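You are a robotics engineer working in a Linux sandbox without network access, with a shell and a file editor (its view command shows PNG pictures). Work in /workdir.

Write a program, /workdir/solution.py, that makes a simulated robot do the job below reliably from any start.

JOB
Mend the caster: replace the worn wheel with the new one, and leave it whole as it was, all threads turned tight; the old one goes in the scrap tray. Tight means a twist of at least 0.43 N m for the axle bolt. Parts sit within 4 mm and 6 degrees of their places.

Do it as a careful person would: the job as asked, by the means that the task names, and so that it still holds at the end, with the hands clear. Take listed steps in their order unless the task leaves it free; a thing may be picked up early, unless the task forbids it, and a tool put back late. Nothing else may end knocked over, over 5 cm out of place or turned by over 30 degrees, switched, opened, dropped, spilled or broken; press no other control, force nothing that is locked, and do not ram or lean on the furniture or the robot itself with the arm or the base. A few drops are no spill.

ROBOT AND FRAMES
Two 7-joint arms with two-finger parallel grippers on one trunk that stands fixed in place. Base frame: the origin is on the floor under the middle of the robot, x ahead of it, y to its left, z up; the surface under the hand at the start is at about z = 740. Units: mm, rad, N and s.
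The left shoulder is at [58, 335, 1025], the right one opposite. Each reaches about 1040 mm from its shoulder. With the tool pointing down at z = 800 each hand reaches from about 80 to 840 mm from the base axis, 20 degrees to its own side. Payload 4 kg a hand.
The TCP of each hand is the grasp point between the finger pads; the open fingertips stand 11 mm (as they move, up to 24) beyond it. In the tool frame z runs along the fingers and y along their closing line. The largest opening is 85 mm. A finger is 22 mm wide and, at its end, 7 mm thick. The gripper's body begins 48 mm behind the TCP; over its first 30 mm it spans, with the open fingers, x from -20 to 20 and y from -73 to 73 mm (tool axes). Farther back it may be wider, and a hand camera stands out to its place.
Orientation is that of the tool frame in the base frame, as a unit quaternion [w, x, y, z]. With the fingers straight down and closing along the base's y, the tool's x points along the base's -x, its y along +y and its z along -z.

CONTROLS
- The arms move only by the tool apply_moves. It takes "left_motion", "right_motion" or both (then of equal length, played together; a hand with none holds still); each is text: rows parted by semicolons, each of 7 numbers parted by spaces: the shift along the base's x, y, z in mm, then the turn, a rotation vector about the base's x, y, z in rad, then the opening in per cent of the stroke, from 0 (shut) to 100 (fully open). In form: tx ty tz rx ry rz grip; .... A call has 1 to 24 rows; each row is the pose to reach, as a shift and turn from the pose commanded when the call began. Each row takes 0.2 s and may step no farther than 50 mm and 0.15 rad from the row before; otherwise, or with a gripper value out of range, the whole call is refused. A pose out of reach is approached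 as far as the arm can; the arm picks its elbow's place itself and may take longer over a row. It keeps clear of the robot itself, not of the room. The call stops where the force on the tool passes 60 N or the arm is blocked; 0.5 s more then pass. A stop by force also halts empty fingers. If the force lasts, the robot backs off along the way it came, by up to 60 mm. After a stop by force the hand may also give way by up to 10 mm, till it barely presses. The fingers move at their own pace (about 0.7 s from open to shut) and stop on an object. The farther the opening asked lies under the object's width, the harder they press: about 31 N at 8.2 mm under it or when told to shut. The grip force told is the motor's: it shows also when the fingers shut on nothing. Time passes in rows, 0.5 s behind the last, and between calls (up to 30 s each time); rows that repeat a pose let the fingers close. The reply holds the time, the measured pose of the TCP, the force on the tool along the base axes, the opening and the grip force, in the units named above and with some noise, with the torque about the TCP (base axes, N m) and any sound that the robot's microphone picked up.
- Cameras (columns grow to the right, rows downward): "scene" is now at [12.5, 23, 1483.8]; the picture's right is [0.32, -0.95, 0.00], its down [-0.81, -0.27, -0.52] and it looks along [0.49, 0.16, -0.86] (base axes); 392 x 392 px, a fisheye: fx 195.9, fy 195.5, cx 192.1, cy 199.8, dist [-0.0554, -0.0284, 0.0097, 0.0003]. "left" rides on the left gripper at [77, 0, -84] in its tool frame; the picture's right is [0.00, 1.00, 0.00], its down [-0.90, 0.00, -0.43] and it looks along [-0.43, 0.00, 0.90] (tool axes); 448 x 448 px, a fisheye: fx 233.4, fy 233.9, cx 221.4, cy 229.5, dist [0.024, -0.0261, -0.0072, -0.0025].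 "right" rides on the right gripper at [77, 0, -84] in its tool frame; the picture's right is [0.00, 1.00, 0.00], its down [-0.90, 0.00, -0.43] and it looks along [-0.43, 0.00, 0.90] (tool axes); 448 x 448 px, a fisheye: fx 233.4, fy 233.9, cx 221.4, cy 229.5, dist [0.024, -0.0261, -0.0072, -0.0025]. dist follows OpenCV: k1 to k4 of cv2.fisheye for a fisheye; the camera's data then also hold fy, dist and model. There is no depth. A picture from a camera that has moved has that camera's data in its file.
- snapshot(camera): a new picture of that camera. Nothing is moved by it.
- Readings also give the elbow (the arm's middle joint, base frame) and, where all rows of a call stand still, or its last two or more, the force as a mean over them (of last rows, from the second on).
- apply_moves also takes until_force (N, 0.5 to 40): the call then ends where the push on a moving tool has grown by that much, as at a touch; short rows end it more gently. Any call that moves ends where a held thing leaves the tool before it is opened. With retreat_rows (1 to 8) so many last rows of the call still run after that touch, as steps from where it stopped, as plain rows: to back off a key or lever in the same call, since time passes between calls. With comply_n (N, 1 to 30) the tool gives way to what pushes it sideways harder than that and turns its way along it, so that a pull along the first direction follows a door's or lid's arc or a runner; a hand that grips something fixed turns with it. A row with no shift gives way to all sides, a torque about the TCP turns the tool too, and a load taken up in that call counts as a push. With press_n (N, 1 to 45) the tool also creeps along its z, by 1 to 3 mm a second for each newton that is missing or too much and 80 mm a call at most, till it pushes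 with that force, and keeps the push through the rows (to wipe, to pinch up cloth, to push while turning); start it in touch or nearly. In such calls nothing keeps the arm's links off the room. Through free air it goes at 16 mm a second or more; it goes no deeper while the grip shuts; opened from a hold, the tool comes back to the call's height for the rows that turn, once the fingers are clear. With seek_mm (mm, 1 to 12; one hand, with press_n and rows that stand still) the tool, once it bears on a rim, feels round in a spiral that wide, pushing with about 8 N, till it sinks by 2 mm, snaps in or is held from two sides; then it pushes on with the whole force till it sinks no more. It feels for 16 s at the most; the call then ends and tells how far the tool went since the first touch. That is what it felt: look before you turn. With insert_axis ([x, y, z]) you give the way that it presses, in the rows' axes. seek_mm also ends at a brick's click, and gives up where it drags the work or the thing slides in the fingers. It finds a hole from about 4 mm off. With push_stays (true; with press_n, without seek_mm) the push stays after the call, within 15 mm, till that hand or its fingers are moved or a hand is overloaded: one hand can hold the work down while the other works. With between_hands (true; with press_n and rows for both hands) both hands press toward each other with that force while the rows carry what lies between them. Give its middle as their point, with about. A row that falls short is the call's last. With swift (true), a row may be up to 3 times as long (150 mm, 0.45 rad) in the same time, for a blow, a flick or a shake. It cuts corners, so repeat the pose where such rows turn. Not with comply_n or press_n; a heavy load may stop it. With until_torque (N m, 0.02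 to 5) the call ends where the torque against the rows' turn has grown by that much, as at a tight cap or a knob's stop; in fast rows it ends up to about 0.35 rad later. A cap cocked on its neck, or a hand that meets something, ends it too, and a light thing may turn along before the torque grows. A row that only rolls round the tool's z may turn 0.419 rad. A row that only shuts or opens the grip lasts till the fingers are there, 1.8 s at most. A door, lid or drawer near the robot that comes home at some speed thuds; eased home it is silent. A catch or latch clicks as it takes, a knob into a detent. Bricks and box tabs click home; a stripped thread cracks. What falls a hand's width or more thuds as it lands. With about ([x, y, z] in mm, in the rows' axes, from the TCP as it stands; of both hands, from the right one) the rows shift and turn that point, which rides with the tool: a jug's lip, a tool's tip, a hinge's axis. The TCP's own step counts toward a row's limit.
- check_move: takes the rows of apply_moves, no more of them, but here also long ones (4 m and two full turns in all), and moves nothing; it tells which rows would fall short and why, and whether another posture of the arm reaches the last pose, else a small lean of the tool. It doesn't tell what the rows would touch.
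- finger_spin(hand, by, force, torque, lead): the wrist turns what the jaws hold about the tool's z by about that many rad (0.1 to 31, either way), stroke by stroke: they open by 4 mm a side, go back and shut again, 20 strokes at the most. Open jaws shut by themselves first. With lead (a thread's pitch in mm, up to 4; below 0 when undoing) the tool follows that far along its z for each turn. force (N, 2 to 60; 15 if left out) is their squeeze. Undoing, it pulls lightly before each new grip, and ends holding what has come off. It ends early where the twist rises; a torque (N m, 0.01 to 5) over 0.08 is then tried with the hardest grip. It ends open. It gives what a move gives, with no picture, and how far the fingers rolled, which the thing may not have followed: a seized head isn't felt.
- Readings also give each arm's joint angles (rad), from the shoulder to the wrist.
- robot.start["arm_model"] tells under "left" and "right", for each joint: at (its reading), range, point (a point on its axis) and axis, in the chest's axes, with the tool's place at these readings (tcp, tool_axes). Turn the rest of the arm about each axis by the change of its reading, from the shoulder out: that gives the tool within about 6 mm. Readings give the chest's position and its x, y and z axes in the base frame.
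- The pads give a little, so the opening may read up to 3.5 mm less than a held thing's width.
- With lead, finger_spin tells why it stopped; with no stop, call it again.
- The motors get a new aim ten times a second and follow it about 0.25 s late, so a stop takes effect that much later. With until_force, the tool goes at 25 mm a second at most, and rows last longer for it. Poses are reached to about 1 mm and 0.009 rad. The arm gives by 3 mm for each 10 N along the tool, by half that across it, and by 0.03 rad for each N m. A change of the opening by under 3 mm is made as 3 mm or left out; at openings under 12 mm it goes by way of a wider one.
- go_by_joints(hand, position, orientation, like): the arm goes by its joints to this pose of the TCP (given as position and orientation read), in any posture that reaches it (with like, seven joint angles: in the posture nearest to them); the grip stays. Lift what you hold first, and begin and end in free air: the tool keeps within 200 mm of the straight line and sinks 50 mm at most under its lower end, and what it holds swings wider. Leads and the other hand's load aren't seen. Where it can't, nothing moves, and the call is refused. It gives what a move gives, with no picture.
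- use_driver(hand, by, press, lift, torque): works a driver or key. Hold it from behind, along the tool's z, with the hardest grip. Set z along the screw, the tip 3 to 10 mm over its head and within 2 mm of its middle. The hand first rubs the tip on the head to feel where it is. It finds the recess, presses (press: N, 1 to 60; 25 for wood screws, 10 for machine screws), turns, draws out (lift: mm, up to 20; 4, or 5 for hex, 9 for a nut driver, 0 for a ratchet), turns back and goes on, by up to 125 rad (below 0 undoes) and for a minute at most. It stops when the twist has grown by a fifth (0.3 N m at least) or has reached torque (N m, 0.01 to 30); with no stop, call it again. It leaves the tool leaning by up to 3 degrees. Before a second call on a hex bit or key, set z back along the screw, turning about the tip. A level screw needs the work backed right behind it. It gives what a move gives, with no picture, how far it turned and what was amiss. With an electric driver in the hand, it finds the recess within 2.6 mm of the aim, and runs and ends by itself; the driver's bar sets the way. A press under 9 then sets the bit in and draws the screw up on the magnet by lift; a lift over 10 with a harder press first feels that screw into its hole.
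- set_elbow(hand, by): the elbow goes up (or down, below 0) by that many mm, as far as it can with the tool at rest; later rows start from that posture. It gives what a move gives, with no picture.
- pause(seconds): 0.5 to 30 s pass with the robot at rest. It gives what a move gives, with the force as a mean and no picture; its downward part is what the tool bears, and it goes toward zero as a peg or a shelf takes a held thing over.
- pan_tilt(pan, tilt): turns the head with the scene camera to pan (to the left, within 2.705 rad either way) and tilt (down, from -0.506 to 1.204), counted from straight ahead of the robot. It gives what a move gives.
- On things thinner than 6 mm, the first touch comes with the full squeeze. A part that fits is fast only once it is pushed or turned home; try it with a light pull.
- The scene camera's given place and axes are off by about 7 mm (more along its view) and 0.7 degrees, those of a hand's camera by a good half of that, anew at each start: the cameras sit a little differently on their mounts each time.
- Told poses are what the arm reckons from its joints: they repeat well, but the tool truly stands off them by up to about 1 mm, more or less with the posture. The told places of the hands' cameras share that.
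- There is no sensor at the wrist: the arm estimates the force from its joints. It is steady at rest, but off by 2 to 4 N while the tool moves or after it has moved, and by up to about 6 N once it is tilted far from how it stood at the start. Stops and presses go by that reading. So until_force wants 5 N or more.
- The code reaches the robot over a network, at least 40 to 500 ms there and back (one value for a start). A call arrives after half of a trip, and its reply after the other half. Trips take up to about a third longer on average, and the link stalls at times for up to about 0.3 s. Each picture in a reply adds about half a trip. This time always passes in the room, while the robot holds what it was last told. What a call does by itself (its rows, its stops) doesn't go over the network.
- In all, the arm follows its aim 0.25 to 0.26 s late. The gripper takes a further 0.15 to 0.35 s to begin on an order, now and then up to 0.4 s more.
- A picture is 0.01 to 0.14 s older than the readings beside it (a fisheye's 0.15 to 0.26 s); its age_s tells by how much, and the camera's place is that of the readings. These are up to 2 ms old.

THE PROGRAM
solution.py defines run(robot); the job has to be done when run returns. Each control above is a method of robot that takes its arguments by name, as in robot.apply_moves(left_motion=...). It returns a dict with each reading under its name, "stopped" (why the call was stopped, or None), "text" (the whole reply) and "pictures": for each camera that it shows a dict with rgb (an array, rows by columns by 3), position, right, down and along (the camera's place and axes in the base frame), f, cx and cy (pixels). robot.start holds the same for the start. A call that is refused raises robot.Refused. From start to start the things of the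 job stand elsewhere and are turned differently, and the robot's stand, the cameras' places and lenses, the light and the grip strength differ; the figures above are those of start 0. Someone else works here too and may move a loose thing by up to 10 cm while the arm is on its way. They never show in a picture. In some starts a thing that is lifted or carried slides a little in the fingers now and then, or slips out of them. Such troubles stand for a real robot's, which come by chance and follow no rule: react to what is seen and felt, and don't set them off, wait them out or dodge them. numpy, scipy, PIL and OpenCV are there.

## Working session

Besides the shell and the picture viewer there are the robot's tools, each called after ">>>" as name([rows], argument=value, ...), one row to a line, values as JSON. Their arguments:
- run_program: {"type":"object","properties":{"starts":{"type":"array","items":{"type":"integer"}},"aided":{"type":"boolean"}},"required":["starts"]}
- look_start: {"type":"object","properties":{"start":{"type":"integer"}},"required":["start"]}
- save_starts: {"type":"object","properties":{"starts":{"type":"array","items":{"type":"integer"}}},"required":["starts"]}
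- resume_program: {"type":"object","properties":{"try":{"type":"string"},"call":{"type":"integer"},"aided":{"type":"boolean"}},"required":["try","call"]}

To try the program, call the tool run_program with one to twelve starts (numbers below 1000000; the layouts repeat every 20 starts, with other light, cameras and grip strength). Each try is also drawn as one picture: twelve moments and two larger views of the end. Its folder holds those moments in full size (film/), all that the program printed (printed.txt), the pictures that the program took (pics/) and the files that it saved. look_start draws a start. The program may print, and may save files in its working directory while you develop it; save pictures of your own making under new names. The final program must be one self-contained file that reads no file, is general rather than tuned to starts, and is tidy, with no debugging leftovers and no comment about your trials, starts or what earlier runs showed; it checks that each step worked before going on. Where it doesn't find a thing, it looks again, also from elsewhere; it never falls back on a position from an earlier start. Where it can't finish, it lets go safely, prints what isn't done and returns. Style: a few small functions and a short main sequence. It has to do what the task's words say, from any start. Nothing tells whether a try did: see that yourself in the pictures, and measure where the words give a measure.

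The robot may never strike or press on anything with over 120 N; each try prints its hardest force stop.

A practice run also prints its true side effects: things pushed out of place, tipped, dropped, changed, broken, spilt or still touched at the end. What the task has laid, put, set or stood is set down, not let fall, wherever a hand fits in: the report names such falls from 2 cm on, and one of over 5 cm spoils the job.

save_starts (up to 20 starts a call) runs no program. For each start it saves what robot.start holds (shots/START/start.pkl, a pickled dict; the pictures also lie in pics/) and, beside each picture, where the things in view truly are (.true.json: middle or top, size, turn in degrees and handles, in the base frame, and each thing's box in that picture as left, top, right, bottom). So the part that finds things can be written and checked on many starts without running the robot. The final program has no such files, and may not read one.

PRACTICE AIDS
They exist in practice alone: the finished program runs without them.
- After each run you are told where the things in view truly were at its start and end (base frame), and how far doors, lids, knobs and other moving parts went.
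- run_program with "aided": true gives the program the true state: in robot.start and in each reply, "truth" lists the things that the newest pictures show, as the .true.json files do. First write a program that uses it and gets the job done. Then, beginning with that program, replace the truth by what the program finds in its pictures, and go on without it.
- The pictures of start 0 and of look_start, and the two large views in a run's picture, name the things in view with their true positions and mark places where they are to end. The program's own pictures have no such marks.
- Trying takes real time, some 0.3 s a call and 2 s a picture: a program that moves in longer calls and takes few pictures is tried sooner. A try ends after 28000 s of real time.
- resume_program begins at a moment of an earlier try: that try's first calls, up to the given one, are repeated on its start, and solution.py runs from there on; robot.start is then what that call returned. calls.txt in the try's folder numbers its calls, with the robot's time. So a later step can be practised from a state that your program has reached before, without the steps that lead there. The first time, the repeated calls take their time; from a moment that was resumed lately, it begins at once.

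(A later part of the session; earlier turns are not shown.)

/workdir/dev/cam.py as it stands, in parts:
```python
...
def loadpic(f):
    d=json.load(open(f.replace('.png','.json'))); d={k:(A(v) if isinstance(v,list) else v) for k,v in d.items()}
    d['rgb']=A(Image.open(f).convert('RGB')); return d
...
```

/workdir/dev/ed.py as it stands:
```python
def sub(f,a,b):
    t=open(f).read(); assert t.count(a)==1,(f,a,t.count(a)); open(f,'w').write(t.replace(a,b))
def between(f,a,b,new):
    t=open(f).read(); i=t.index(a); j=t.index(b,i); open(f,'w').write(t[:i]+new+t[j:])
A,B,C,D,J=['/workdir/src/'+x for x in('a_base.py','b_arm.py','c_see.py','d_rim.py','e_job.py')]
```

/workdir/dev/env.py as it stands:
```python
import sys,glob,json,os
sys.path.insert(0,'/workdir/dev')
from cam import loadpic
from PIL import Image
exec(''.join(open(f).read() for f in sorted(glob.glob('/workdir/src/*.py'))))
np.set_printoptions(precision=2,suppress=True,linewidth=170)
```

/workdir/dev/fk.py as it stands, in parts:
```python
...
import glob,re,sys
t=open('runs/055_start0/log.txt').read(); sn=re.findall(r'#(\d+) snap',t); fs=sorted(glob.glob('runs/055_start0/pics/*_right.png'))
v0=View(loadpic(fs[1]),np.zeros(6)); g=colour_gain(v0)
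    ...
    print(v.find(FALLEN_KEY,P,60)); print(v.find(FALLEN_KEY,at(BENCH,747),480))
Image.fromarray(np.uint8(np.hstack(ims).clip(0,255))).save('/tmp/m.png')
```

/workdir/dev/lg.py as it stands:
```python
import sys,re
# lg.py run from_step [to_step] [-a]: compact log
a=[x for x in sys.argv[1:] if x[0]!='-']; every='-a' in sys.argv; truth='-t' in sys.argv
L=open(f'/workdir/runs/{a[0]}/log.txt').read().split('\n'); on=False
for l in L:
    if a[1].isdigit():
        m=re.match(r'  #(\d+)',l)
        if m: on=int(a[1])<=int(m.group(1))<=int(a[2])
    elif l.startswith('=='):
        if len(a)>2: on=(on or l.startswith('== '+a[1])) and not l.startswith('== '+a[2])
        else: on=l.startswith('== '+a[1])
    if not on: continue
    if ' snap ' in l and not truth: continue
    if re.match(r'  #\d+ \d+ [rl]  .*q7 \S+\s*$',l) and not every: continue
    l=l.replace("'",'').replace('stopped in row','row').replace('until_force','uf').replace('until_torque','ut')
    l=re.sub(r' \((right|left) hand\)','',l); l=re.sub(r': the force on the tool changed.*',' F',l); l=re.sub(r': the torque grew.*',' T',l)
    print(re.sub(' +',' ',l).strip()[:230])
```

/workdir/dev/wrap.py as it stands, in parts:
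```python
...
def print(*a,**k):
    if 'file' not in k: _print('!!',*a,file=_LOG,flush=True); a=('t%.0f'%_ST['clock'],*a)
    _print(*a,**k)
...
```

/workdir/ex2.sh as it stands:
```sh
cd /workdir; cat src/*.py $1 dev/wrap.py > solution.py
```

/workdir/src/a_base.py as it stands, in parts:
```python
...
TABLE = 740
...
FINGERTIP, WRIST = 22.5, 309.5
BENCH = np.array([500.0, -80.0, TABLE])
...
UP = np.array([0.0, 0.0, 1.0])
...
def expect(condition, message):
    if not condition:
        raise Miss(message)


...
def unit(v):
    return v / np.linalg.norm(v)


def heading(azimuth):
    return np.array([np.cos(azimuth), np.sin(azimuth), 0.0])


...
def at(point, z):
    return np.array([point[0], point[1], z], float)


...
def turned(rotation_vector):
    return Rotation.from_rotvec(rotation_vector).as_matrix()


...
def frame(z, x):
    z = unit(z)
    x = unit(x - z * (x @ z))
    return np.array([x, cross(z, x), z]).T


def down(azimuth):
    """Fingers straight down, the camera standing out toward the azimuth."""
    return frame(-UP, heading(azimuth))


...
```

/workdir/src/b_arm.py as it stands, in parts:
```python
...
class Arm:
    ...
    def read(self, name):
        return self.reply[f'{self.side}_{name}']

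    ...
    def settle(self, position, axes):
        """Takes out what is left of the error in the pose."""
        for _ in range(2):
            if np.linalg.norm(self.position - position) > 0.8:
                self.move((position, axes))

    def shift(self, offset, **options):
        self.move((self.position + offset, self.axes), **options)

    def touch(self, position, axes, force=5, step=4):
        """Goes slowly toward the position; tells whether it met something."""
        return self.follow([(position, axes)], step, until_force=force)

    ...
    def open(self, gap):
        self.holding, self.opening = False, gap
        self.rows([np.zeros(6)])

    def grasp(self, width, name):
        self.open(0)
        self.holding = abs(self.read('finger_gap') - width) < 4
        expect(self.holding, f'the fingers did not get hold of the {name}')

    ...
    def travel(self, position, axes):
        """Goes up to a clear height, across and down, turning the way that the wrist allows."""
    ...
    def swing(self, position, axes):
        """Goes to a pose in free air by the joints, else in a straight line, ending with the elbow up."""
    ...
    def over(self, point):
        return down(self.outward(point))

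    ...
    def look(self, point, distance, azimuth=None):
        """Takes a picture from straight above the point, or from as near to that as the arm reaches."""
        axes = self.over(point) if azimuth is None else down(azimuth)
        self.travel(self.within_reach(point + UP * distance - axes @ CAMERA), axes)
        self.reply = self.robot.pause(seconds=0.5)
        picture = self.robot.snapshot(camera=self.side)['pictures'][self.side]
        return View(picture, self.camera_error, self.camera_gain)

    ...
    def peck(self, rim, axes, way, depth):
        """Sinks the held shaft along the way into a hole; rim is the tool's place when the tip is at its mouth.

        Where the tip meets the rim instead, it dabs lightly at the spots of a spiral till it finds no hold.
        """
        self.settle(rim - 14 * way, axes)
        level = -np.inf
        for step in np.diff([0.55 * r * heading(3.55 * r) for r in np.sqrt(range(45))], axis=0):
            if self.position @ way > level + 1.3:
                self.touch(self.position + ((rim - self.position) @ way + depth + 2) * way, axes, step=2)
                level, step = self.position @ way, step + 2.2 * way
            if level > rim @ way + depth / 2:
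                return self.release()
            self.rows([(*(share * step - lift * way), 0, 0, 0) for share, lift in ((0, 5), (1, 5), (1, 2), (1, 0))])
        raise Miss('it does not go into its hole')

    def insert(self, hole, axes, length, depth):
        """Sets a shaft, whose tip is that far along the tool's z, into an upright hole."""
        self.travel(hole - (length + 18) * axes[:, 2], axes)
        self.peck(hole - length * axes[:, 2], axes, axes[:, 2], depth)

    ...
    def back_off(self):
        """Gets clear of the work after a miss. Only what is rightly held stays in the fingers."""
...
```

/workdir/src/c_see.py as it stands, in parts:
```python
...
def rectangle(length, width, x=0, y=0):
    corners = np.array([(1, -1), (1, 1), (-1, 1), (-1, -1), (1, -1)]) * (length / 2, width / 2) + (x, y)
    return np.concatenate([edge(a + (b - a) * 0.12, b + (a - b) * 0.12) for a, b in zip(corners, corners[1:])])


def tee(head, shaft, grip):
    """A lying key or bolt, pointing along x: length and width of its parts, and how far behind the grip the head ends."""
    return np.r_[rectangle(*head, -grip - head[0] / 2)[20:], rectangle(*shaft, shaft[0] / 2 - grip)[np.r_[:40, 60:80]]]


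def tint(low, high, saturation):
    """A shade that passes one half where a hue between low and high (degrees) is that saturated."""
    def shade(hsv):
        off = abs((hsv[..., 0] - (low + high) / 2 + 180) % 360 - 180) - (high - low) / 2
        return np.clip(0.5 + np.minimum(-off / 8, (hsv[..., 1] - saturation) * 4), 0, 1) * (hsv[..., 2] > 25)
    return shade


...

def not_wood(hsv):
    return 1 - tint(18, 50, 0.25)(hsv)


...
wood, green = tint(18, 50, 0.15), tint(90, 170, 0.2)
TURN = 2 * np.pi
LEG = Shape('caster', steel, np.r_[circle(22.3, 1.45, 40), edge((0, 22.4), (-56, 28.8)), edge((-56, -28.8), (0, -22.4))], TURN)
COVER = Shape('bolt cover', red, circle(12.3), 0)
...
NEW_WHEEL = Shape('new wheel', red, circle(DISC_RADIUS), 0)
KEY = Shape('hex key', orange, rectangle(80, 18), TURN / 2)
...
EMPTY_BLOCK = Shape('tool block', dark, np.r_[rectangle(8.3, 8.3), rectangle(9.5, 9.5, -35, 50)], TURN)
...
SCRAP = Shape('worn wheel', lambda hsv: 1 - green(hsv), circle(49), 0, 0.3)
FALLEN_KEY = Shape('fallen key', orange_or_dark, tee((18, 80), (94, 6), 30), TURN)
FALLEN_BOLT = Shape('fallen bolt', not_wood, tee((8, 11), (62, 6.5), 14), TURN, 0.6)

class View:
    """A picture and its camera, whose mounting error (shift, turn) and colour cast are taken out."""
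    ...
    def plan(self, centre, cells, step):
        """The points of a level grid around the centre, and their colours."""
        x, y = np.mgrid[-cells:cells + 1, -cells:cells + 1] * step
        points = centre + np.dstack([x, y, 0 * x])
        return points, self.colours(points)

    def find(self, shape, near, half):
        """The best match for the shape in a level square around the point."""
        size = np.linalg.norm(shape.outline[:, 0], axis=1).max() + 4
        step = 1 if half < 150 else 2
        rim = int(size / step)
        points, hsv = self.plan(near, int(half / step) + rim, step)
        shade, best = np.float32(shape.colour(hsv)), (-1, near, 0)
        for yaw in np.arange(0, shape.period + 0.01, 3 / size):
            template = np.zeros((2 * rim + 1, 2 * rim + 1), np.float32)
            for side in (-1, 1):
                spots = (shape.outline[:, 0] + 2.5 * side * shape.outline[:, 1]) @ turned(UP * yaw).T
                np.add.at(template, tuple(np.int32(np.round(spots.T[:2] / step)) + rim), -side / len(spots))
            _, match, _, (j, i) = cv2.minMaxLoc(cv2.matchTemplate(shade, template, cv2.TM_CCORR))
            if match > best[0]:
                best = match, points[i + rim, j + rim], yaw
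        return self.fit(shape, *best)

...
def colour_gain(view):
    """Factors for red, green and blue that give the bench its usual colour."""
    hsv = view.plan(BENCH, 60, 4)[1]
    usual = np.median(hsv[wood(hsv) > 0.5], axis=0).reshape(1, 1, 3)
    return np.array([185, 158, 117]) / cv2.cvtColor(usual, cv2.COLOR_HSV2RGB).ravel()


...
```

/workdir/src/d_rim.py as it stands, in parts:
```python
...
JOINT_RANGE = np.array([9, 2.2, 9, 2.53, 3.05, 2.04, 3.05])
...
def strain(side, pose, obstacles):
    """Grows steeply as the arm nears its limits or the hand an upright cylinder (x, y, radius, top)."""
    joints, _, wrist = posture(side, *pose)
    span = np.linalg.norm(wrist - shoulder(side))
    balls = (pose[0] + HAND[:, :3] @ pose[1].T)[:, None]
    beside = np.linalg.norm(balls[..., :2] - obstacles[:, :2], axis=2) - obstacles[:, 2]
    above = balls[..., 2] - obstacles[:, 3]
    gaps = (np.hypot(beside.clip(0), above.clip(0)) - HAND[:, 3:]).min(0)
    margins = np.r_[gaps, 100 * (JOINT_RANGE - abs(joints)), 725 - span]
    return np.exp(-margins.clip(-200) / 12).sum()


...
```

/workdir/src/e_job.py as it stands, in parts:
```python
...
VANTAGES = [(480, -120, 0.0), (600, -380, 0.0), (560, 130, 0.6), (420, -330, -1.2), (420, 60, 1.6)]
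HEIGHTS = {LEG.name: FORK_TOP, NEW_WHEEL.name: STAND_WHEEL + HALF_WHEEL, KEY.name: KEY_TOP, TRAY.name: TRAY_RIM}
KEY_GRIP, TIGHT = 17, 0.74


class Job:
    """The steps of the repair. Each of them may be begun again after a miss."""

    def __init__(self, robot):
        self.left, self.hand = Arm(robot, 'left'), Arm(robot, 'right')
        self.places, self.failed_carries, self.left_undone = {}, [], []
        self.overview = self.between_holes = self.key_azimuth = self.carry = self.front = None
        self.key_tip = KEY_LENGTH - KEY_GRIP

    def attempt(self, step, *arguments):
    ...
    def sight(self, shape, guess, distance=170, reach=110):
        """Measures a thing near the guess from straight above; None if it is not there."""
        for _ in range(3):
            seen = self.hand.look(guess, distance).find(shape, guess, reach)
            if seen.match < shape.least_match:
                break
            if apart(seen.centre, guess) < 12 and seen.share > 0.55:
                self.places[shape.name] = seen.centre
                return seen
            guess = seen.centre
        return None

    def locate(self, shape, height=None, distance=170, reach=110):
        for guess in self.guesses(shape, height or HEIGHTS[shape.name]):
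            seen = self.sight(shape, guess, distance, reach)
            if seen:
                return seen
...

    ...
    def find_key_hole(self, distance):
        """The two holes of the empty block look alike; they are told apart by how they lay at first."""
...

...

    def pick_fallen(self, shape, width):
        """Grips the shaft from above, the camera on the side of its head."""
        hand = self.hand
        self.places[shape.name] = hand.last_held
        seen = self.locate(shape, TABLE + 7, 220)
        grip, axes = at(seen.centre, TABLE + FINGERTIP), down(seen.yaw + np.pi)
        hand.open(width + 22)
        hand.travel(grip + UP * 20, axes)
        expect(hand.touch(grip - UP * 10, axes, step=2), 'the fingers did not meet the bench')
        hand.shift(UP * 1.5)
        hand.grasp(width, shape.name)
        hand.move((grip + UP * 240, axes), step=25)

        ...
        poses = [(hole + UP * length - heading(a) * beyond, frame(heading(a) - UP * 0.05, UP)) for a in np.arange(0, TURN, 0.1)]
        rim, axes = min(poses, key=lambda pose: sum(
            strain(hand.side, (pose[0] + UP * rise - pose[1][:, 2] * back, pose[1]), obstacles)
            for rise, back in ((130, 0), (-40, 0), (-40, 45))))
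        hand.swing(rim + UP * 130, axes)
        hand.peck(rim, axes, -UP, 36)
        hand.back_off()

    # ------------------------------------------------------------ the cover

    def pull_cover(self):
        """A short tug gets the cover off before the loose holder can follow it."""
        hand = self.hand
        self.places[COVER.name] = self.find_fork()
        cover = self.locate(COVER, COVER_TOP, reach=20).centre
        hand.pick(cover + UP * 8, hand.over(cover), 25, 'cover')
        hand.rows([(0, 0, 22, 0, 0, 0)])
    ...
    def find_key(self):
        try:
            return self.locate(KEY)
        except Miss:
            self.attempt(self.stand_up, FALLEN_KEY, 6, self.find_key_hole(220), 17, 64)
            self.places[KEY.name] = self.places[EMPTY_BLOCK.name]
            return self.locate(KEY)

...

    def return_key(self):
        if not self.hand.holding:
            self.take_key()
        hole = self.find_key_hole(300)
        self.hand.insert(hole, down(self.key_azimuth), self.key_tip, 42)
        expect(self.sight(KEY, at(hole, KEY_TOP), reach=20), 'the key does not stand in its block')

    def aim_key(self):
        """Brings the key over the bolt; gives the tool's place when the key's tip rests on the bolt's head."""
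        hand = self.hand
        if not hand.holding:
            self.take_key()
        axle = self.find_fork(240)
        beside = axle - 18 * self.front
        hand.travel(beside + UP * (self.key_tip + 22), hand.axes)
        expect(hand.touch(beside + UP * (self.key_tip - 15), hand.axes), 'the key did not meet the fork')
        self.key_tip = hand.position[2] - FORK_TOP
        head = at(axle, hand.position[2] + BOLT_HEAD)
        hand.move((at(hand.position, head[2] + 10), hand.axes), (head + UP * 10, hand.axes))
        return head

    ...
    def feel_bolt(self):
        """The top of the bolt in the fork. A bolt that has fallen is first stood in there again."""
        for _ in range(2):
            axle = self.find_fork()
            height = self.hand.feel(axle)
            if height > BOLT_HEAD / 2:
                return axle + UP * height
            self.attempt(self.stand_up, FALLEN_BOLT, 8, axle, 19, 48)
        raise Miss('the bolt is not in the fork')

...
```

>>> resume_program(try="runs/057_start0", call=365, aided=true)

```text
start 0: the program ran to its end; ended at 895 s after 11 calls; force stops 0; side effects: none; picture: runs/058_start0/film.png
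truly, at the start (base frame, mm): caster holder middle [491.0, 82.0, 799.0], turned -90.0 degrees; new wheel middle [459.0, -175.0, 809.0], turned -93.0 degrees; thread guard middle [436.0, 83.0, 834.0], turned -90.0 degrees; bolt cover middle [436.0, 83.0, 863.0], turned -90.0 degrees; worn wheel middle [436.0, 83.0, 826.0], turned -90.0 degrees; scrap tray top [460.0, 330.0, 744.0], turned -90.0 degrees; scrap tray middle [460.0, 330.0, 760.0], turned -90.0 degrees; wheel stand middle [459.0, -175.0, 770.0], turned -93.0 degrees; hex key middle [517.0, -359.0, 804.0], turned -65.0 degrees
truly, at the end (base frame, mm): caster holder middle [491.0, 82.0, 799.0], turned -90.0 degrees; new wheel middle [436.0, 82.0, 826.0], turned -51.0 degrees; thread guard middle [437.0, 82.0, 834.0], turned -71.0 degrees; axle bolt middle [436.0, 82.0, 827.0], turned 115.0 degrees; bolt cover middle [344.0, -68.0, 749.0], turned -107.0 degrees; worn wheel middle [457.0, 315.0, 758.0], turned -52.0 degrees; scrap tray top [460.0, 330.0, 744.0], turned -90.0 degrees; tool block middle [531.0, -341.0, 765.0], turned -65.0 degrees; hex key middle [344.0, -384.0, 749.0], turned -29.0 degrees; wheel stand middle [459.0, -175.0, 770.0], turned -93.0 degrees
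t829 0 30 ok [-0.84  0.83 -0.01  2.47 -1.79  1.55 -2.98] [-0.83  0.83 -0.    2.47 -1.79  1.56 -2.99] 0.0
t841 back ok [-0.08  0.23 -0.03  2.18  0.01  0.74  1.1 ] [-0.05  0.23  0.    2.18  0.    0.73  1.11] 0.0
t841 0 20 it found no way there; nothing moved
t852 0 -105 ok [ 0.52  1.12  0.07  1.18  0.94  2.03 -2.44] [ 0.49  1.12  0.    1.18  0.98  2.06 -2.47] 0.0
t863 back ok [-0.07  0.23 -0.02  2.18  0.01  0.73  1.1 ] [-0.05  0.23  0.    2.18  0.    0.73  1.11] 0.0
t877 1 30 ok [-0.83  0.83  0.    2.48 -1.79  1.56 -2.99] [-0.83  0.83 -0.    2.47 -1.79  1.56 -2.99] 0.0
t886 1 20 it found no way there; nothing moved
t895 1 -105 ok [ 0.53  1.12  0.09  1.18  0.94  2.02 -2.44] [ 0.49  1.12  0.    1.18  0.98  2.06 -2.47] 0.0
t895 end
```

```bash
cd /workdir && grep -c set_elbow runs/05[0-5]_*/log.txt | grep -v ":0"; grep -B3 -A3 "finds no way" runs/055_start17/log.txt | cut -c1-200; grep -B3 -A2 set_elbow runs/05[1-5]_*/log.txt | cut -c1-150 | head -30; grep "go_by\|thud" runs/058_start0/log.txt | head -2
```

```text
runs/054_start19/log.txt:2
runs/055_start1/log.txt:1
  #188 454 r go_by_joints [379.9 -468.0 1174.9] F[1 1 -2] tz-0.03 gap70.4 q7 0.00   
  #189 455 l  [379.5 468.5 1174.4] F[1 0 -0] tz0.02 gap46.1 q7 0.02   
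  #190 check left hand would fall short: row 1 (row 1: the arm would meet the robot's body; short by 151.0 mm and 0.349 rad; another posture of the arm reaches the
!! fit_new_wheel: the arm finds no way to a pose
  #191 460 r  [385.4 -36.6 939.7] F[1 1 -1] tz-0.02 gap70.4 q7 -0.23   
  #193 snap er holder [477 -25 799] y-138 t0; new wheel [400 -252 809] y-84 t0; ead guard [400 -252 817] y-155 t0; axle bolt [625 -338 783] y78 t0; olt cover [587 -188 749] y-174 t0; orn wheel [453 21
    see caster [441.6 15.8 854.0] y132 g0.3 m0.96 s1.00
runs/054_start19/log.txt-  #114 358 l  [379.8 468.4 1175.5] F[0 2 -1] tz-0.02 gap46.4 q7 0.01   
runs/054_start19/log.txt-  #115 check every row is in reach
runs/054_start19/log.txt-  #116 362 l  [264.3 -25.0 975.6] F[2 1 2] tz0.11 gap46.4 q7 -1.19   
runs/054_start19/log.txt:  #117 364 l set_elbow [264.4 -24.8 975.9] F[1 2 2] tz0.03 gap46.4 q7 -1.19 {'by': 300}  
runs/054_start19/log.txt-  #118 check every row is in reach
runs/054_start19/log.txt-  #119 366 l  [265.1 -24.1 825.6] F[0 0 4] tz0.14 gap46.4 q7 -1.29   
--
runs/054_start19/log.txt-  #162 460 l  [379.9 468.3 1174.8] F[0 0 1] tz-0.02 gap46.4 q7 0.01   
runs/054_start19/log.txt-  #163 check every row is in reach
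runs/054_start19/log.txt-  #164 466 l  [286.1 -172.0 979.3] F[-0 -1 3] tz0.19 gap46.4 q7 -1.09   
runs/054_start19/log.txt:  #165 467 l set_elbow [286.5 -171.5 979.3] F[-0 -1 3] tz0.24 gap46.4 q7 -1.09 {'by': 300}  
runs/054_start19/log.txt-  #166 check every row is in reach
runs/054_start19/log.txt-  #167 470 l  [283.7 -174.7 818.6] F[-1 1 4] tz0.08 gap46.4 q7 -1.30   
--
runs/055_start1/log.txt-  #121 330 l  [379.9 468.5 1174.9] F[-1 0 -1] tz-0.01 gap46.3 q7 -0.01   
runs/055_start1/log.txt-  #122 check every row is in reach
runs/055_start1/log.txt-  #123 334 l  [278.7 -35.3 975.9] F[-2 2 1] tz-0.52 gap46.3 q7 -1.17   
runs/055_start1/log.txt:  #124 335 l set_elbow [279.2 -35.0 976.2] F[-2 3 1] tz-0.50 gap46.3 q7 -1.17 {'by': 300}  
runs/055_start1/log.txt-  #125 check every row is in reach
runs/055_start1/log.txt-  #126 337 l  [279.2 -35.1 825.2] F[-1 2 1] tz-0.41 gap46.3 q7 -1.24   
  #1 829 r go_by_joints [503.5 -367.3 984.0] F[-3 0 -2] tz-0.22 gap0.0 q7 -2.98   
  #2 841 r go_by_joints [365.8 -345.0 891.7] F[-3 -1 -1] tz0.05 gap0.0 q7 1.10   
```

```bash
cd /workdir && python - <<'E'
exec(open('dev/ed.py').read())
between(J,"    def pick_fallen(self","    # ------------------------------------------------------------ the cover",'''    def pick_fallen(self, lying):
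        """Grips the thing off the bench; notes where its tip then is in the tool's frame."""
        hand = self.hand
        self.places[lying.shape.name] = hand.last_held
        seen = self.locate(lying.shape, TABLE + 7, 220)
        centre, turn = at(seen.centre, TABLE), turned(UP * seen.yaw)
        grip, axes = centre + turn @ lying.grip, turn @ lying.axes
        hand.open(lying.width + 22)
        hand.travel(grip + UP * 24, axes)
        hand.settle(grip + UP * 24, axes)
        expect(hand.touch(grip - UP * 10, axes, step=2), 'the fingers did not meet the bench')
        hand.shift(UP * 1.2)
        hand.grasp(lying.width, lying.shape.name)
        self.fallen_tip = (centre + turn @ lying.tip - hand.position) @ axes
        hand.shift(UP * 30, step=10)

    def stand_up(self, lying, hole):
        """Turns a fallen thing upright and stands it in the hole, from the side where the arm has most room."""
        hand, obstacles = self.hand, np.array(self.obstacles())
        if not hand.holding:
            self.pick_fallen(lying)
            hand.travel(at(hole, TABLE + 240), hand.over(hole))
        choices = [frame(heading(azimuth), -UP) @ lying.axes for azimuth in np.arange(0, TURN, 0.1)]
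        axes = min(choices, key=lambda axes: sum(
            strain(hand.side, (hole + UP * rise - axes @ (self.fallen_tip + UP * back), axes), obstacles)
            for rise, back in ((120, 0), (-30, 0), (-30, 45))))
        rim = hole - axes @ self.fallen_tip
        hand.swing(rim + UP * 120, axes)
        hand.peck(rim, axes, -UP, 28)
        hand.back_off()

''')
sub(J,"FALLEN_KEY, 6, self.find_key_hole(220), 17, 64)","LYING_KEY, self.find_key_hole(220))"); sub(J,"FALLEN_BOLT, 8, axle, 19, 48)","LYING_BOLT, axle)")
sub(J,"self.carry = self.front = None","self.carry = self.front = self.fallen_tip = None")
sub(J,"KEY_GRIP, TIGHT = 17, 0.74\n","""KEY_GRIP, TIGHT = 17, 0.74

# How a thing that lies on the bench along x is gripped, and where its tip is.
Lying = namedtuple('Lying', 'shape width grip axes tip')
LYING_KEY = Lying(FALLEN_KEY, 18, (-9, 22, FINGERTIP), down(TURN / 4), (94, 0, 9))
LYING_BOLT = Lying(FALLEN_BOLT, 8, (7, 0, FINGERTIP + 2), down(0) @ turned([0, 0.45, 0]), (62, 0, 4))
""")
between(C,"def tee(","def tint(",'''def tee(head, shaft):
    """A lying key or bolt with its shaft along x, from the length and width of its parts."""
    return np.r_[rectangle(*head, -head[0] / 2)[20:], rectangle(*shaft, shaft[0] / 2)[np.r_[:40, 60:80]]]


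''')
sub(C,"(94, 6), 30)","(94, 6))"); sub(C,"(62, 6.5), 14)","(62, 6.5))")
sub(D,"    return np.exp(-margins.clip(-200) / 12).sum()","    return np.exp(-margins.clip(-200) / 12).sum() + 20 * any(abs(joints) > JOINT_RANGE)")
E
python - <<'E'
exec(open('/workdir/dev/env.py').read())
print(LYING_BOLT.axes, LYING_KEY.axes, frame(heading(0),-UP)@LYING_BOLT.axes, frame(heading(0),-UP)@LYING_KEY.axes,sep='\n')
E
cat > dev/x1.py <<'E'

def run(robot):
    job = Job(robot); hand = job.hand
    hand.opening = 16
    x, y, azimuth = VANTAGES[0]
    hand.camera_gain = colour_gain(hand.look(np.array([x, y, TABLE]), 490, azimuth))
    job.places.update({EMPTY_BLOCK.name: np.array([518.,-359,790]), KEY.name: np.array([518.,-359,860]), LEG.name: np.array([437.,82,854]), NEW_WHEEL.name: np.array([459.,-175,823])})
    job.front = heading(np.pi)
    job.between_holes = np.array([31.,53,0]); job.key_azimuth = np.radians(-65); hand.last_held = np.array([440,-151,1005.])
    job.attempt(job.return_key)
E
sh ex2.sh dev/x1.py
```

```text
[[ 0.9   0.    0.43]
 [ 0.   -1.    0.  ]
 [ 0.43  0.   -0.9 ]]
[[ 0.  1. -0.]
 [ 1. -0. -0.]
 [ 0.  0. -1.]]
[[ 0.43  0.   -0.9 ]
 [ 0.   -1.    0.  ]
 [-0.9   0.   -0.43]]
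[[ 0.  0. -1.]
 [ 1. -0.  0.]
 [-0. -1.  0.]]
```

>>> resume_program(try="runs/055_start0", call=308, aided=true)

```text
start 0: the program ran to its end; ended at 1215 s after 334 calls; force stops 0; side effects: caster key is still touched; picture: runs/059_start0/film.png
truly, at the start (base frame, mm): caster holder middle [491.0, 82.0, 799.0], turned -90.0 degrees; new wheel middle [459.0, -175.0, 809.0], turned -93.0 degrees; thread guard middle [436.0, 83.0, 834.0], turned -90.0 degrees; bolt cover middle [436.0, 83.0, 863.0], turned -90.0 degrees; worn wheel middle [436.0, 83.0, 826.0], turned -90.0 degrees; scrap tray top [460.0, 330.0, 744.0], turned -90.0 degrees; scrap tray middle [460.0, 330.0, 760.0], turned -90.0 degrees; wheel stand middle [459.0, -175.0, 770.0], turned -93.0 degrees; hex key middle [517.0, -359.0, 804.0], turned -65.0 degrees
truly, at the end (base frame, mm): caster holder middle [491.0, 82.0, 799.0], turned -90.0 degrees; new wheel middle [436.0, 82.0, 826.0], turned -51.0 degrees; thread guard middle [437.0, 82.0, 834.0], turned -71.0 degrees; axle bolt middle [436.0, 82.0, 827.0], turned 115.0 degrees; bolt cover middle [344.0, -68.0, 749.0], turned -107.0 degrees; worn wheel middle [457.0, 315.0, 758.0], turned -52.0 degrees; scrap tray top [460.0, 330.0, 744.0], turned -90.0 degrees; hex key middle [514.0, -362.0, 885.0], turned -65.0 degrees; tool block middle [530.0, -344.0, 765.0], turned -66.0 degrees; wheel stand middle [459.0, -175.0, 770.0], turned -93.0 degrees
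t931 return_key: it does not go into its hole
t1002 return_key: it does not go into its hole
t1072 return_key: it does not go into its hole
t1142 return_key: it does not go into its hole
t1214 return_key: it does not go into its hole
t1215 lution.py", line 1099, in run
    try: _run(_Robot(robot))
         ~~~~^^^^^^^^^^^^^^^
  File "solution.py", line 1058, in run
    job.attempt(job.return_key)
    ~~~~~~~~~~~^^^^^^^^^^^^^^^^
  File "solution.py", line 1087, in _att
    _l('== %s %.0f'%(step.__name__,_ST['clock'])); return _attempt(self,step,*a)
                                                          ~~~~~~~~^^^^^^^^^^^^^^
  File "solution.py", line 590, in attempt
    raise GiveUp(step.__name__)
<run_path>.GiveUp: return_key

t1215 end
```

```bash
cd /workdir && python dev/lg.py 059_start0 stand_up ZZ -a -t | sed 's/snap.*hex key/snap key/; s/; ool block.*//; /snap er/d; /snap new/d' | cut -c1-130 | sed -n '9,24p;30,52p' 
```

```text
#51 snap key [364 -356 749] y-2
see fallen key [380.9 -319.1 747.0] y241 g0.6 m0.80 s0.99
#52 809 r [303.5 -316.7 883.2] F[-1 -0 -1] tz0.02 gap40.2 q7 -0.24
#53 812 r [404.0 -321.9 786.0] F[-0 -2 1] tz0.04 gap40.2 q7 -0.98
#54 815 r [404.7 -322.2 762.6] F[-0 -0 3] tz0.01 gap40.2 q7 -1.01 {uf: 5} row 14 F
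#55 816 r [404.4 -322.2 763.7] F[-1 -1 0] tz0.00 gap40.2 q7 -1.01
#56 817 r [404.4 -322.2 764.3] F[-1 -1 2] tz0.07 gap19.9 q7 -1.01
#57 818 r [404.9 -322.4 793.3] F[-1 -0 -2] tz-0.06 gap19.9 q7 -0.96
#58 821 r [515.2 -356.0 979.8] F[-0 1 1] tz0.04 gap19.9 q7 -0.26
#59 828 r go_by_joints [517.2 -382.6 1012.4] F[-2 1 -3] tz-0.21 gap19.9 q7 1.49
#60 829 r [517.0 -383.4 906.0] F[-2 0 -3] tz-0.10 gap19.9 q7 1.74
#61 830 r [517.7 -382.6 907.2] F[-2 0 -3] tz-0.18 gap19.9 q7 1.74
#62 835 r [517.6 -382.2 862.1] F[-3 2 -2] tz-0.41 gap19.9 q7 1.80 {uf: 5}
#63 836 r [517.7 -382.3 862.1] F[-3 2 -2] tz-0.41 gap35.9 q7 1.80
#64 837 r [485.7 -406.0 862.4] F[-2 1 -2] tz-0.14 gap35.9 q7 1.81
#65 838 r [454.5 -431.8 862.5] F[-1 2 -2] tz-0.34 gap35.9 q7 1.80
#71 850 r [438.5 -351.3 946.4] F[-1 -3 2] tz0.03 gap35.9 q7 -0.06
#72 853 r [511.9 -364.3 877.6] F[-2 1 -1] tz0.19 gap35.9 q7 -1.39
#73 854 r [510.9 -363.3 877.8] F[-2 1 -2] tz0.11 gap35.9 q7 -1.39
#74 856 r [512.9 -361.2 843.3] F[-2 -1 -1] tz0.04 gap35.9 q7 -1.37 {uf: 8}
#75 858 r [513.3 -361.1 843.4] F[-2 -0 0] tz0.08 gap17.6 q7 -1.37
#76 861 r [510.6 -365.5 891.2] F[-2 -2 -0] tz0.04 gap17.6 q7 -1.39 {uf: 10}
#77 864 r [435.3 -356.5 1006.2] F[-3 -0 -1] tz0.04 gap17.6 q7 -0.01
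#79 snap key [438 -356 961] y-4
see tool block [513.2 -357.0 790.0] y295 g-1.0 m0.86 s1.00
#80 869 r [512.7 -357.4 903.3] F[-1 1 0] tz0.02 gap17.6 q7 -1.00
#81 869 r [513.6 -357.0 898.0] F[-1 -1 -0] tz-0.07 gap17.6 q7 -1.00
#82 870 r [513.3 -356.2 899.5] F[0 -0 -2] tz-0.08 gap17.6 q7 -1.02
#83 871 r [512.7 -356.3 896.7] F[0 -0 1] tz0.05 gap17.6 q7 -1.02 {uf: 5} row 3 F
#84 873 r [512.3 -356.5 896.7] F[-2 0 4] tz0.09 gap17.6 q7 -1.02
#85 874 r [513.6 -357.5 896.7] F[-3 -0 2] tz0.02 gap17.6 q7 -1.02
#86 875 r [514.2 -356.3 896.8] F[-4 -0 4] tz0.12 gap17.6 q7 -1.02
#87 877 r [513.9 -355.3 896.8] F[-4 0 4] tz0.10 gap17.6 q7 -1.02
#88 878 r [512.9 -355.4 896.7] F[-3 0 5] tz0.05 gap17.6 q7 -1.02
#89 880 r [512.0 -355.9 896.8] F[-3 -2 6] tz0.06 gap17.6 q7 -1.02
#90 881 r [511.6 -357.0 896.8] F[-2 0 3] tz-0.05 gap17.6 q7 -1.02
#91 882 r [511.7 -357.0 896.8] F[-2 -0 4] tz0.02 gap17.6 q7 -1.02
#92 884 r [512.4 -358.2 896.7] F[-2 -1 5] tz0.07 gap17.6 q7 -1.02
#93 885 r [513.4 -357.8 896.5] F[-3 -1 4] tz0.01 gap17.6 q7 -1.02
```

```bash
cd /workdir && python - <<'E'
import glob,re,collections,numpy as np
d=collections.defaultdict(list)
for f in glob.glob('runs/05[45]_*/log.txt'):
    for n,g,m,s in re.findall(r'see (.*?) \[.*?g(\S+) m(\S+) s(\S+)',open(f).read()):
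        if float(m)>.45 and float(s)>.55: d[n].append((float(g),float(m),float(s)))
for n,v in d.items(): v=np.array(v); print(n,len(v),np.percentile(v[:,0],[0,5,50,95,100]).round(1),np.percentile(v[:,1],[0,5,50]).round(2),np.percentile(v[:,2],[0,5,50]).round(2))
E
```

```text
caster 204 [0.1 0.2 0.5 1.1 1.7] [0.68 0.79 0.91] [0.75 0.9  1.  ]
new wheel 157 [-2.2 -1.9 -0.3  0.1  0.6] [0.69 0.73 1.  ] [0.72 0.74 1.  ]
hex key 97 [-0.4 -0.3 -0.1  2.4  3.3] [0.47 0.54 0.95] [0.59 0.62 0.89]
scrap tray 35 [-2.6 -2.5 -0.8 -0.3  3.3] [0.5  0.55 1.  ] [0.68 0.7  1.  ]
hole for the bolt 48 [-1.3 -1.1 -0.7 -0.3 -0.3] [0.64 0.85 0.96] [1. 1. 1.]
bolt cover 41 [-0.6 -0.6 -0.3 -0.1  0. ] [1. 1. 1.] [1. 1. 1.]
tool block 34 [-1.5 -1.4 -0.8 -0.5 -0.4] [0.6  0.66 0.89] [0.94 0.96 1.  ]
axle bolt 29 [0.1 0.1 0.4 0.5 0.5] [0.71 0.75 0.86] [1. 1. 1.]
thread guard 30 [-0.7 -0.7  0.2  1.2  1.3] [0.87 0.93 1.  ] [0.97 0.98 1.  ]
worn wheel 14 [0.3 0.4 0.6 0.8 0.9] [0.72 0.72 0.76] [0.75 0.8  0.91]
fallen bolt 2 [-0.5 -0.4  0.4  1.3  1.4] [0.54 0.54 0.55] [0.59 0.6  0.64]
```

```bash
cd /workdir && python - <<'E'
exec(open('dev/ed.py').read())
sub(J,"seen.share > 0.55","seen.share > 0.62")
sub(J,"            self.places[KEY.name] = self.places[EMPTY_BLOCK.name]\n","            self.places[KEY.name] = self.places.pop(EMPTY_BLOCK.name)\n")
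between(J,"    def return_key(self):","    def aim_key",'''    def return_key(self):
        if self.hand.holding:
            self.places[KEY.name] = hole = self.find_key_hole(300)
            self.hand.insert(hole, down(self.key_azimuth), self.key_tip, 42)
        self.find_key()

''')
sub(B,"np.sqrt(range(45))","np.sqrt(range(100))")
E
cat > dev/x1.py <<'E'

def run(robot):
    job = Job(robot); hand = job.hand
    hand.opening = 0; hand.back_off()
    x, y, azimuth = VANTAGES[0]
    hand.camera_gain = colour_gain(hand.look(np.array([x, y, TABLE]), 490, azimuth))
    job.places.update({KEY.name: np.array([474.,-333,860]), LEG.name: np.array([361.,13,854]), NEW_WHEEL.name: np.array([485.,-185,823])})
    job.attempt(job.find_bolt_hole)
    hand.last_held = np.array([433,-241,965.])
    job.attempt(job.park_bolt)
E
sh ex2.sh dev/x1.py
```

```text
(no output)
```

>>> resume_program(try="runs/050_start1", call=94, aided=true)

```text
start 1: the program ran to its end; ended at 503 s after 117 calls; force stops 0; side effects: none; picture: runs/060_start1/film.png
truly, at the start (base frame, mm): caster holder middle [416.0, 11.0, 799.0], turned -92.0 degrees; new wheel middle [485.0, -185.0, 809.0], turned -89.0 degrees; thread guard middle [361.0, 13.0, 834.0], turned -92.0 degrees; bolt cover middle [361.0, 13.0, 863.0], turned -92.0 degrees; worn wheel middle [361.0, 13.0, 826.0], turned -92.0 degrees; scrap tray top [460.0, 280.0, 744.0], turned -90.0 degrees; scrap tray middle [460.0, 280.0, 760.0], turned -90.0 degrees; hex key middle [474.0, -333.0, 804.0], turned -114.0 degrees; wheel stand middle [485.0, -185.0, 770.0], turned -89.0 degrees; tool block middle [496.0, -332.0, 765.0], turned -114.0 degrees; leaflet middle [719.0, -10.0, 873.0], turned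 -73.0 degrees
truly, at the end (base frame, mm): caster holder middle [416.0, 11.0, 799.0], turned -92.0 degrees; new wheel middle [485.0, -185.0, 809.0], turned -89.0 degrees; thread guard middle [361.0, 13.0, 834.0], turned -92.0 degrees; axle bolt middle [403.0, -231.0, 745.0], turned -152.0 degrees; bolt cover middle [337.0, -159.0, 749.0], turned -109.0 degrees; worn wheel middle [361.0, 13.0, 826.0], turned -92.0 degrees; scrap tray top [460.0, 280.0, 744.0], turned -90.0 degrees; wheel stand middle [485.0, -185.0, 770.0], turned -89.0 degrees; leaflet middle [719.0, -10.0, 873.0], turned -73.0 degrees; hex key middle [476.0, -332.0, 804.0], turned -114.0 degrees
t353 stand_up: the fallen bolt is not to be seen
t388 stand_up: the fallen bolt is not to be seen
t428 stand_up: the fallen bolt is not to be seen
t470 stand_up: the fallen bolt is not to be seen
t503 stand_up: the fallen bolt is not to be seen
t503 bolt(), FORK_TOP)
              ~~~~~~~~~~~~~~^^
  File "solution.py", line 865, in feel_bolt
    self.attempt(self.stand_up, LYING_BOLT, axle)
    ~~~~~~~~~~~~^^^^^^^^^^^^^^^^^^^^^^^^^^^^^^^^^
  File "solution.py", line 1086, in _att
    _l('== %s %.0f'%(step.__name__,_ST['clock'])); return _attempt(self,step,*a)
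                                                          ~~~~~~~~^^^^^^^^^^^^^^
  File "solution.py", line 590, in attempt
    raise GiveUp(step.__name__)
<run_path>.GiveUp: stand_up

t503 end
```

```bash
cd /workdir && grep "see fallen" runs/060_start1/log.txt | head -8; cat > dev/fb.py <<'E'
exec(open('dev/env.py').read())
import glob,re,sys
run='runs/060_start1'
fs=sorted(glob.glob(run+'/pics/*_right.png')); P=np.array([403,-231,747.])
cs=[loadpic(f) for f in fs]; g=colour_gain(View(cs[1],np.zeros(6)))
def vis(c): d=P-c['position']; return np.degrees(np.arccos(unit(d)@c['along'])), np.linalg.norm(d)
ims=[];seen=set()
for f,c in zip(fs,cs):
    a,d=vis(c); k=tuple((c['position']/20).round())
    if a<50 and k not in seen and len(ims)<7:
        seen.add(k); v=View(c,np.zeros(6),g)
        pts,hsv=v.plan(P,85,0.7); rgb=cv2.cvtColor(hsv,cv2.COLOR_HSV2RGB)
        ims.append(np.vstack([rgb,np.dstack([255*FALLEN_BOLT.colour(hsv)]*3)]))
        s=v.find(FALLEN_BOLT,P,60); s2=v.find(FALLEN_BOLT,at(BENCH,747),480)
        print(f[-14:],round(a),round(d),s.centre,'y%.0f m%.2f s%.2f g%.1f'%(np.degrees(s.yaw),s.match,s.share,s.growth),'|',s2.centre,'%.2f'%s2.match, hsv[85,85], hsv[20,20])
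Image.fromarray(np.uint8(np.hstack(ims).clip(0,255))).save('/tmp/m.png')
E
python dev/fb.py
```

```text
    see fallen bolt [418.7 -254.3 747.0] y127 g-1.3 m0.57 s0.81
    see fallen bolt [149.4 -478.8 747.0] y179 g0.3 m0.58 s0.51
    see fallen bolt [267.4 72.4 747.0] y310 g3.2 m0.44 s0.46
    see fallen bolt [673.4 -178.7 747.0] y284 g0.1 m0.49 s0.50
    see fallen bolt [887.4 -498.6 747.0] y217 g0.2 m0.45 s0.33
    see fallen bolt [231.6 -389.2 747.0] y247 g-1.7 m0.56 s0.37
    see fallen bolt [419.0 -254.8 747.0] y127 g-1.4 m0.60 s0.88
    see fallen bolt [148.4 -478.8 747.0] y179 g1.5 m0.59 s0.50
/125_right.png 21 501 [ 421.92 -252.93  747.  ] y128 m0.58 s0.56 g-0.7 | [  94.91 -534.91  747.  ] 0.60 [35.58  0.39 64.01] [ 35.8    0.44 129.86]
/128_right.png 22 309 [ 418.71 -259.23  747.  ] y233 m0.40 s0.48 g0.2 | [ 175.59 -557.91  747.  ] 0.62 [36.45  0.27 98.01] [ 36.15   0.35 193.9 ]
/131_right.png 22 291 [ 419.55 -255.48  747.  ] y127 m0.46 s0.63 g-1.2 | [ 233.97 -510.43  747.  ] 0.58 [39.08  0.34 81.93] [ 36.45   0.35 199.74]
/134_right.png 18 307 [ 421.66 -255.08  747.  ] y127 m0.53 s0.74 g-1.3 | [ 421.67 -255.1   747.  ] 0.50 [ 35.12   0.23 104.03] [ 34.28   0.35 193.41]
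/137_right.png 31 371 [ 416.84 -248.02  747.  ] y126 m0.69 s0.74 g-0.8 | [ 416.82 -247.99  747.  ] 0.66 [ 44.73   0.14 153.64] [ 38.47   0.41 191.51]
/144_right.png 19 223 [ 418.73 -254.38  747.  ] y127 m0.59 s0.78 g-1.4 | [ 418.74 -254.37  747.  ] 0.55 [38.63  0.19 97.71] [ 35.59   0.44 136.8 ]
/151_right.png 16 543 [ 423.47 -256.91  747.  ] y134 m0.34 s0.42 g-1.7 | [ 233.57 -136.98  747.  ] 0.45 [32.95  0.38 89.71] [ 34.85   0.36 177.25]
```

View /tmp/m.png

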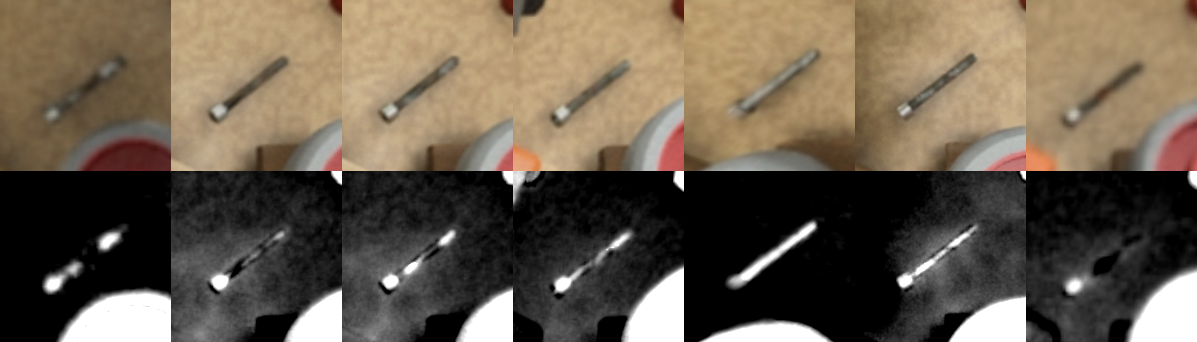

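```bash
cd /workdir && python - <<'E'
exec(open('dev/ed.py').read())
sub(C,"""def not_wood(hsv):
    return 1 - tint(18, 50, 0.25)(hsv)""","""def drab(hsv):
    return np.clip(2 - hsv[..., 1] * hsv[..., 2] / 30, 0, 1)""")
sub(C,"not_wood, tee((8, 11), (62, 6.5)), TURN, 0.6)","drab, tee((8, 12), (62, 7)), TURN, 0.55)")
E
python dev/fb.py | cut -c1-120
```

```text
/125_right.png 21 501 [ 390.95 -208.81  747.  ] y301 m0.30 s0.17 g-0.0 | [ 483.2 -197.   747. ] 0.51 [35.58  0.39 64.01]
/128_right.png 22 309 [ 421.15 -257.75  747.  ] y127 m0.58 s0.63 g-0.5 | [ 538.45 -125.34  747.  ] 0.61 [36.45  0.27 98.
/131_right.png 22 291 [ 387.8  -214.89  747.  ] y304 m0.57 s0.67 g-2.4 | [385.3  -75.28 747.  ] 0.59 [39.08  0.34 81.93]
/134_right.png 18 307 [ 424.1  -257.53  747.  ] y127 m0.71 s0.63 g-0.8 | [ 424.1  -257.54  747.  ] 0.69 [ 35.12   0.23 1
/137_right.png 31 371 [ 417.31 -248.08  747.  ] y126 m0.77 s0.65 g0.7 | [ 417.33 -248.08  747.  ] 0.74 [ 44.73   0.14 15
/144_right.png 19 223 [ 419.36 -254.49  747.  ] y127 m0.56 s0.81 g-0.7 | [ 519.45 -103.5   747.  ] 0.60 [38.63  0.19 97.
/151_right.png 16 543 [ 425.41 -258.02  747.  ] y127 m0.47 s0.38 g-0.5 | [387.01 -72.02 747.  ] 0.59 [32.95  0.38 89.71]
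```

```bash
cd /workdir && python - <<'E'
exec(open('dev/ed.py').read())
sub(C,"""    def find(self, shape, near, half):
        \"\"\"The best match for the shape in a level square around the point.\"\"\"
""",'''    def even_out(self):
        """Takes out shadows and all else but thin things that lie on wood."""
        ground = np.float32(cv2.medianBlur(np.uint8(self.rgb.clip(1, 255)), 25))
        on_wood = wood(cv2.cvtColor(ground, cv2.COLOR_RGB2HSV))[..., None] > 0.5
        self.rgb = np.float32(np.where(on_wood, self.rgb / ground, 1) * WOOD)

    def find(self, shape, near, half):
        """The best match for the shape in a level square around the point."""
        if shape.colour is drab:
            self.even_out()
''')
sub(C,"np.array([185, 158, 117]) /","WOOD /")
sub(C,"TURN = 2 * np.pi\n","WOOD, TURN = np.array([185, 158, 117]), 2 * np.pi\n")
sub(C,"np.clip(2 - hsv[..., 1] * hsv[..., 2] / 30, 0, 1)","np.clip(2.2 - hsv[..., 1] * hsv[..., 2] / 30, 0, 1)")
sub('dev/fb.py',"        pts,hsv=v.plan(P,85,0.7)","        v.even_out(); pts,hsv=v.plan(P,85,0.7)")
sub('dev/fb.py',"s=v.find(FALLEN_BOLT,P,60); s2=v.find(","s=View(c,np.zeros(6),g).find(FALLEN_BOLT,P,60); s2=View(c,np.zeros(6),g).find(")
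sub('dev/fb.py',", hsv[85,85], hsv[20,20])",", 'false', View(c,np.zeros(6),g).find(FALLEN_BOLT,np.array([500,250,747.]),400).match.__round__(2), View(c,np.zeros(6),g).find(FALLEN_BOLT,np.array([300,-700,747.]),380).match.__round__(2))")
E
python dev/fb.py | cut -c1-150
```

```text
/125_right.png 21 501 [ 420.88 -252.54  747.  ] y126 m0.69 s0.82 g0.8 | [ 420.86 -252.51  747.  ] 0.67 false 0.6 0.56
/128_right.png 22 309 [ 421.52 -257.43  747.  ] y127 m0.79 s0.73 g-0.7 | [ 421.52 -257.43  747.  ] 0.75 false 0.65 0.62
/131_right.png 22 291 [ 421.32 -257.89  747.  ] y127 m0.72 s0.58 g-0.8 | [ 421.33 -257.89  747.  ] 0.71 false 0.63 0.62
/134_right.png 18 307 [ 424.42 -257.12  747.  ] y128 m0.81 s0.69 g-0.8 | [ 424.41 -257.14  747.  ] 0.75 false 0.63 0.63
/137_right.png 31 371 [ 417.03 -247.7   747.  ] y126 m0.74 s0.77 g0.7 | [ 416.95 -247.59  747.  ] 0.73 false 0.57 0.51
/144_right.png 19 223 [ 419.01 -254.67  747.  ] y127 m0.81 s0.87 g-1.1 | [ 419.01 -254.67  747.  ] 0.80 false 0.6 0.63
/151_right.png 16 543 [ 425.61 -258.21  747.  ] y127 m0.58 s0.52 g-0.4 | [ 268.78 -422.58  747.  ] 0.66 false 0.66 0.66
```

```bash
cd /workdir && sed -i 's/(62, 7)), TURN, 0.55)/(62, 7)), TURN, 0.65)/' src/c_see.py && sh ex2.sh dev/x1.py
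```

```text
(no output)
```

>>> resume_program(try="runs/050_start1", call=94, aided=true)

```text
start 1: the program ran to its end; ended at 510 s after 126 calls; force stops 0; side effects: none; picture: runs/061_start1/film.png
truly, at the start (base frame, mm): caster holder middle [416.0, 11.0, 799.0], turned -92.0 degrees; new wheel middle [485.0, -185.0, 809.0], turned -89.0 degrees; thread guard middle [361.0, 13.0, 834.0], turned -92.0 degrees; bolt cover middle [361.0, 13.0, 863.0], turned -92.0 degrees; worn wheel middle [361.0, 13.0, 826.0], turned -92.0 degrees; scrap tray top [460.0, 280.0, 744.0], turned -90.0 degrees; scrap tray middle [460.0, 280.0, 760.0], turned -90.0 degrees; hex key middle [474.0, -333.0, 804.0], turned -114.0 degrees; wheel stand middle [485.0, -185.0, 770.0], turned -89.0 degrees; tool block middle [496.0, -332.0, 765.0], turned -114.0 degrees; leaflet middle [719.0, -10.0, 873.0], turned -73.0 degrees
truly, at the end (base frame, mm): caster holder middle [416.0, 11.0, 799.0], turned -92.0 degrees; new wheel middle [485.0, -185.0, 809.0], turned -89.0 degrees; thread guard middle [361.0, 13.0, 834.0], turned -92.0 degrees; axle bolt middle [423.0, -240.0, 745.0], turned -93.0 degrees; bolt cover middle [337.0, -159.0, 749.0], turned -109.0 degrees; worn wheel middle [361.0, 13.0, 826.0], turned -92.0 degrees; scrap tray top [460.0, 280.0, 744.0], turned -90.0 degrees; wheel stand middle [485.0, -185.0, 770.0], turned -89.0 degrees; leaflet middle [719.0, -10.0, 873.0], turned -73.0 degrees; hex key middle [475.0, -332.0, 804.0], turned -114.0 degrees
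t358 stand_up: the fallen bolt is not to be seen
t393 stand_up: the fallen bolt is not to be seen
t435 stand_up: the fallen bolt is not to be seen
t469 stand_up: the fallen bolt is not to be seen
t510 stand_up: the fallen bolt is not to be seen
t510 bolt(), FORK_TOP)
              ~~~~~~~~~~~~~~^^
  File "solution.py", line 873, in feel_bolt
    self.attempt(self.stand_up, LYING_BOLT, axle)
    ~~~~~~~~~~~~^^^^^^^^^^^^^^^^^^^^^^^^^^^^^^^^^
  File "solution.py", line 1094, in _att
    _l('== %s %.0f'%(step.__name__,_ST['clock'])); return _attempt(self,step,*a)
                                                          ~~~~~~~~^^^^^^^^^^^^^^
  File "solution.py", line 598, in attempt
    raise GiveUp(step.__name__)
<run_path>.GiveUp: stand_up

t510 end
```

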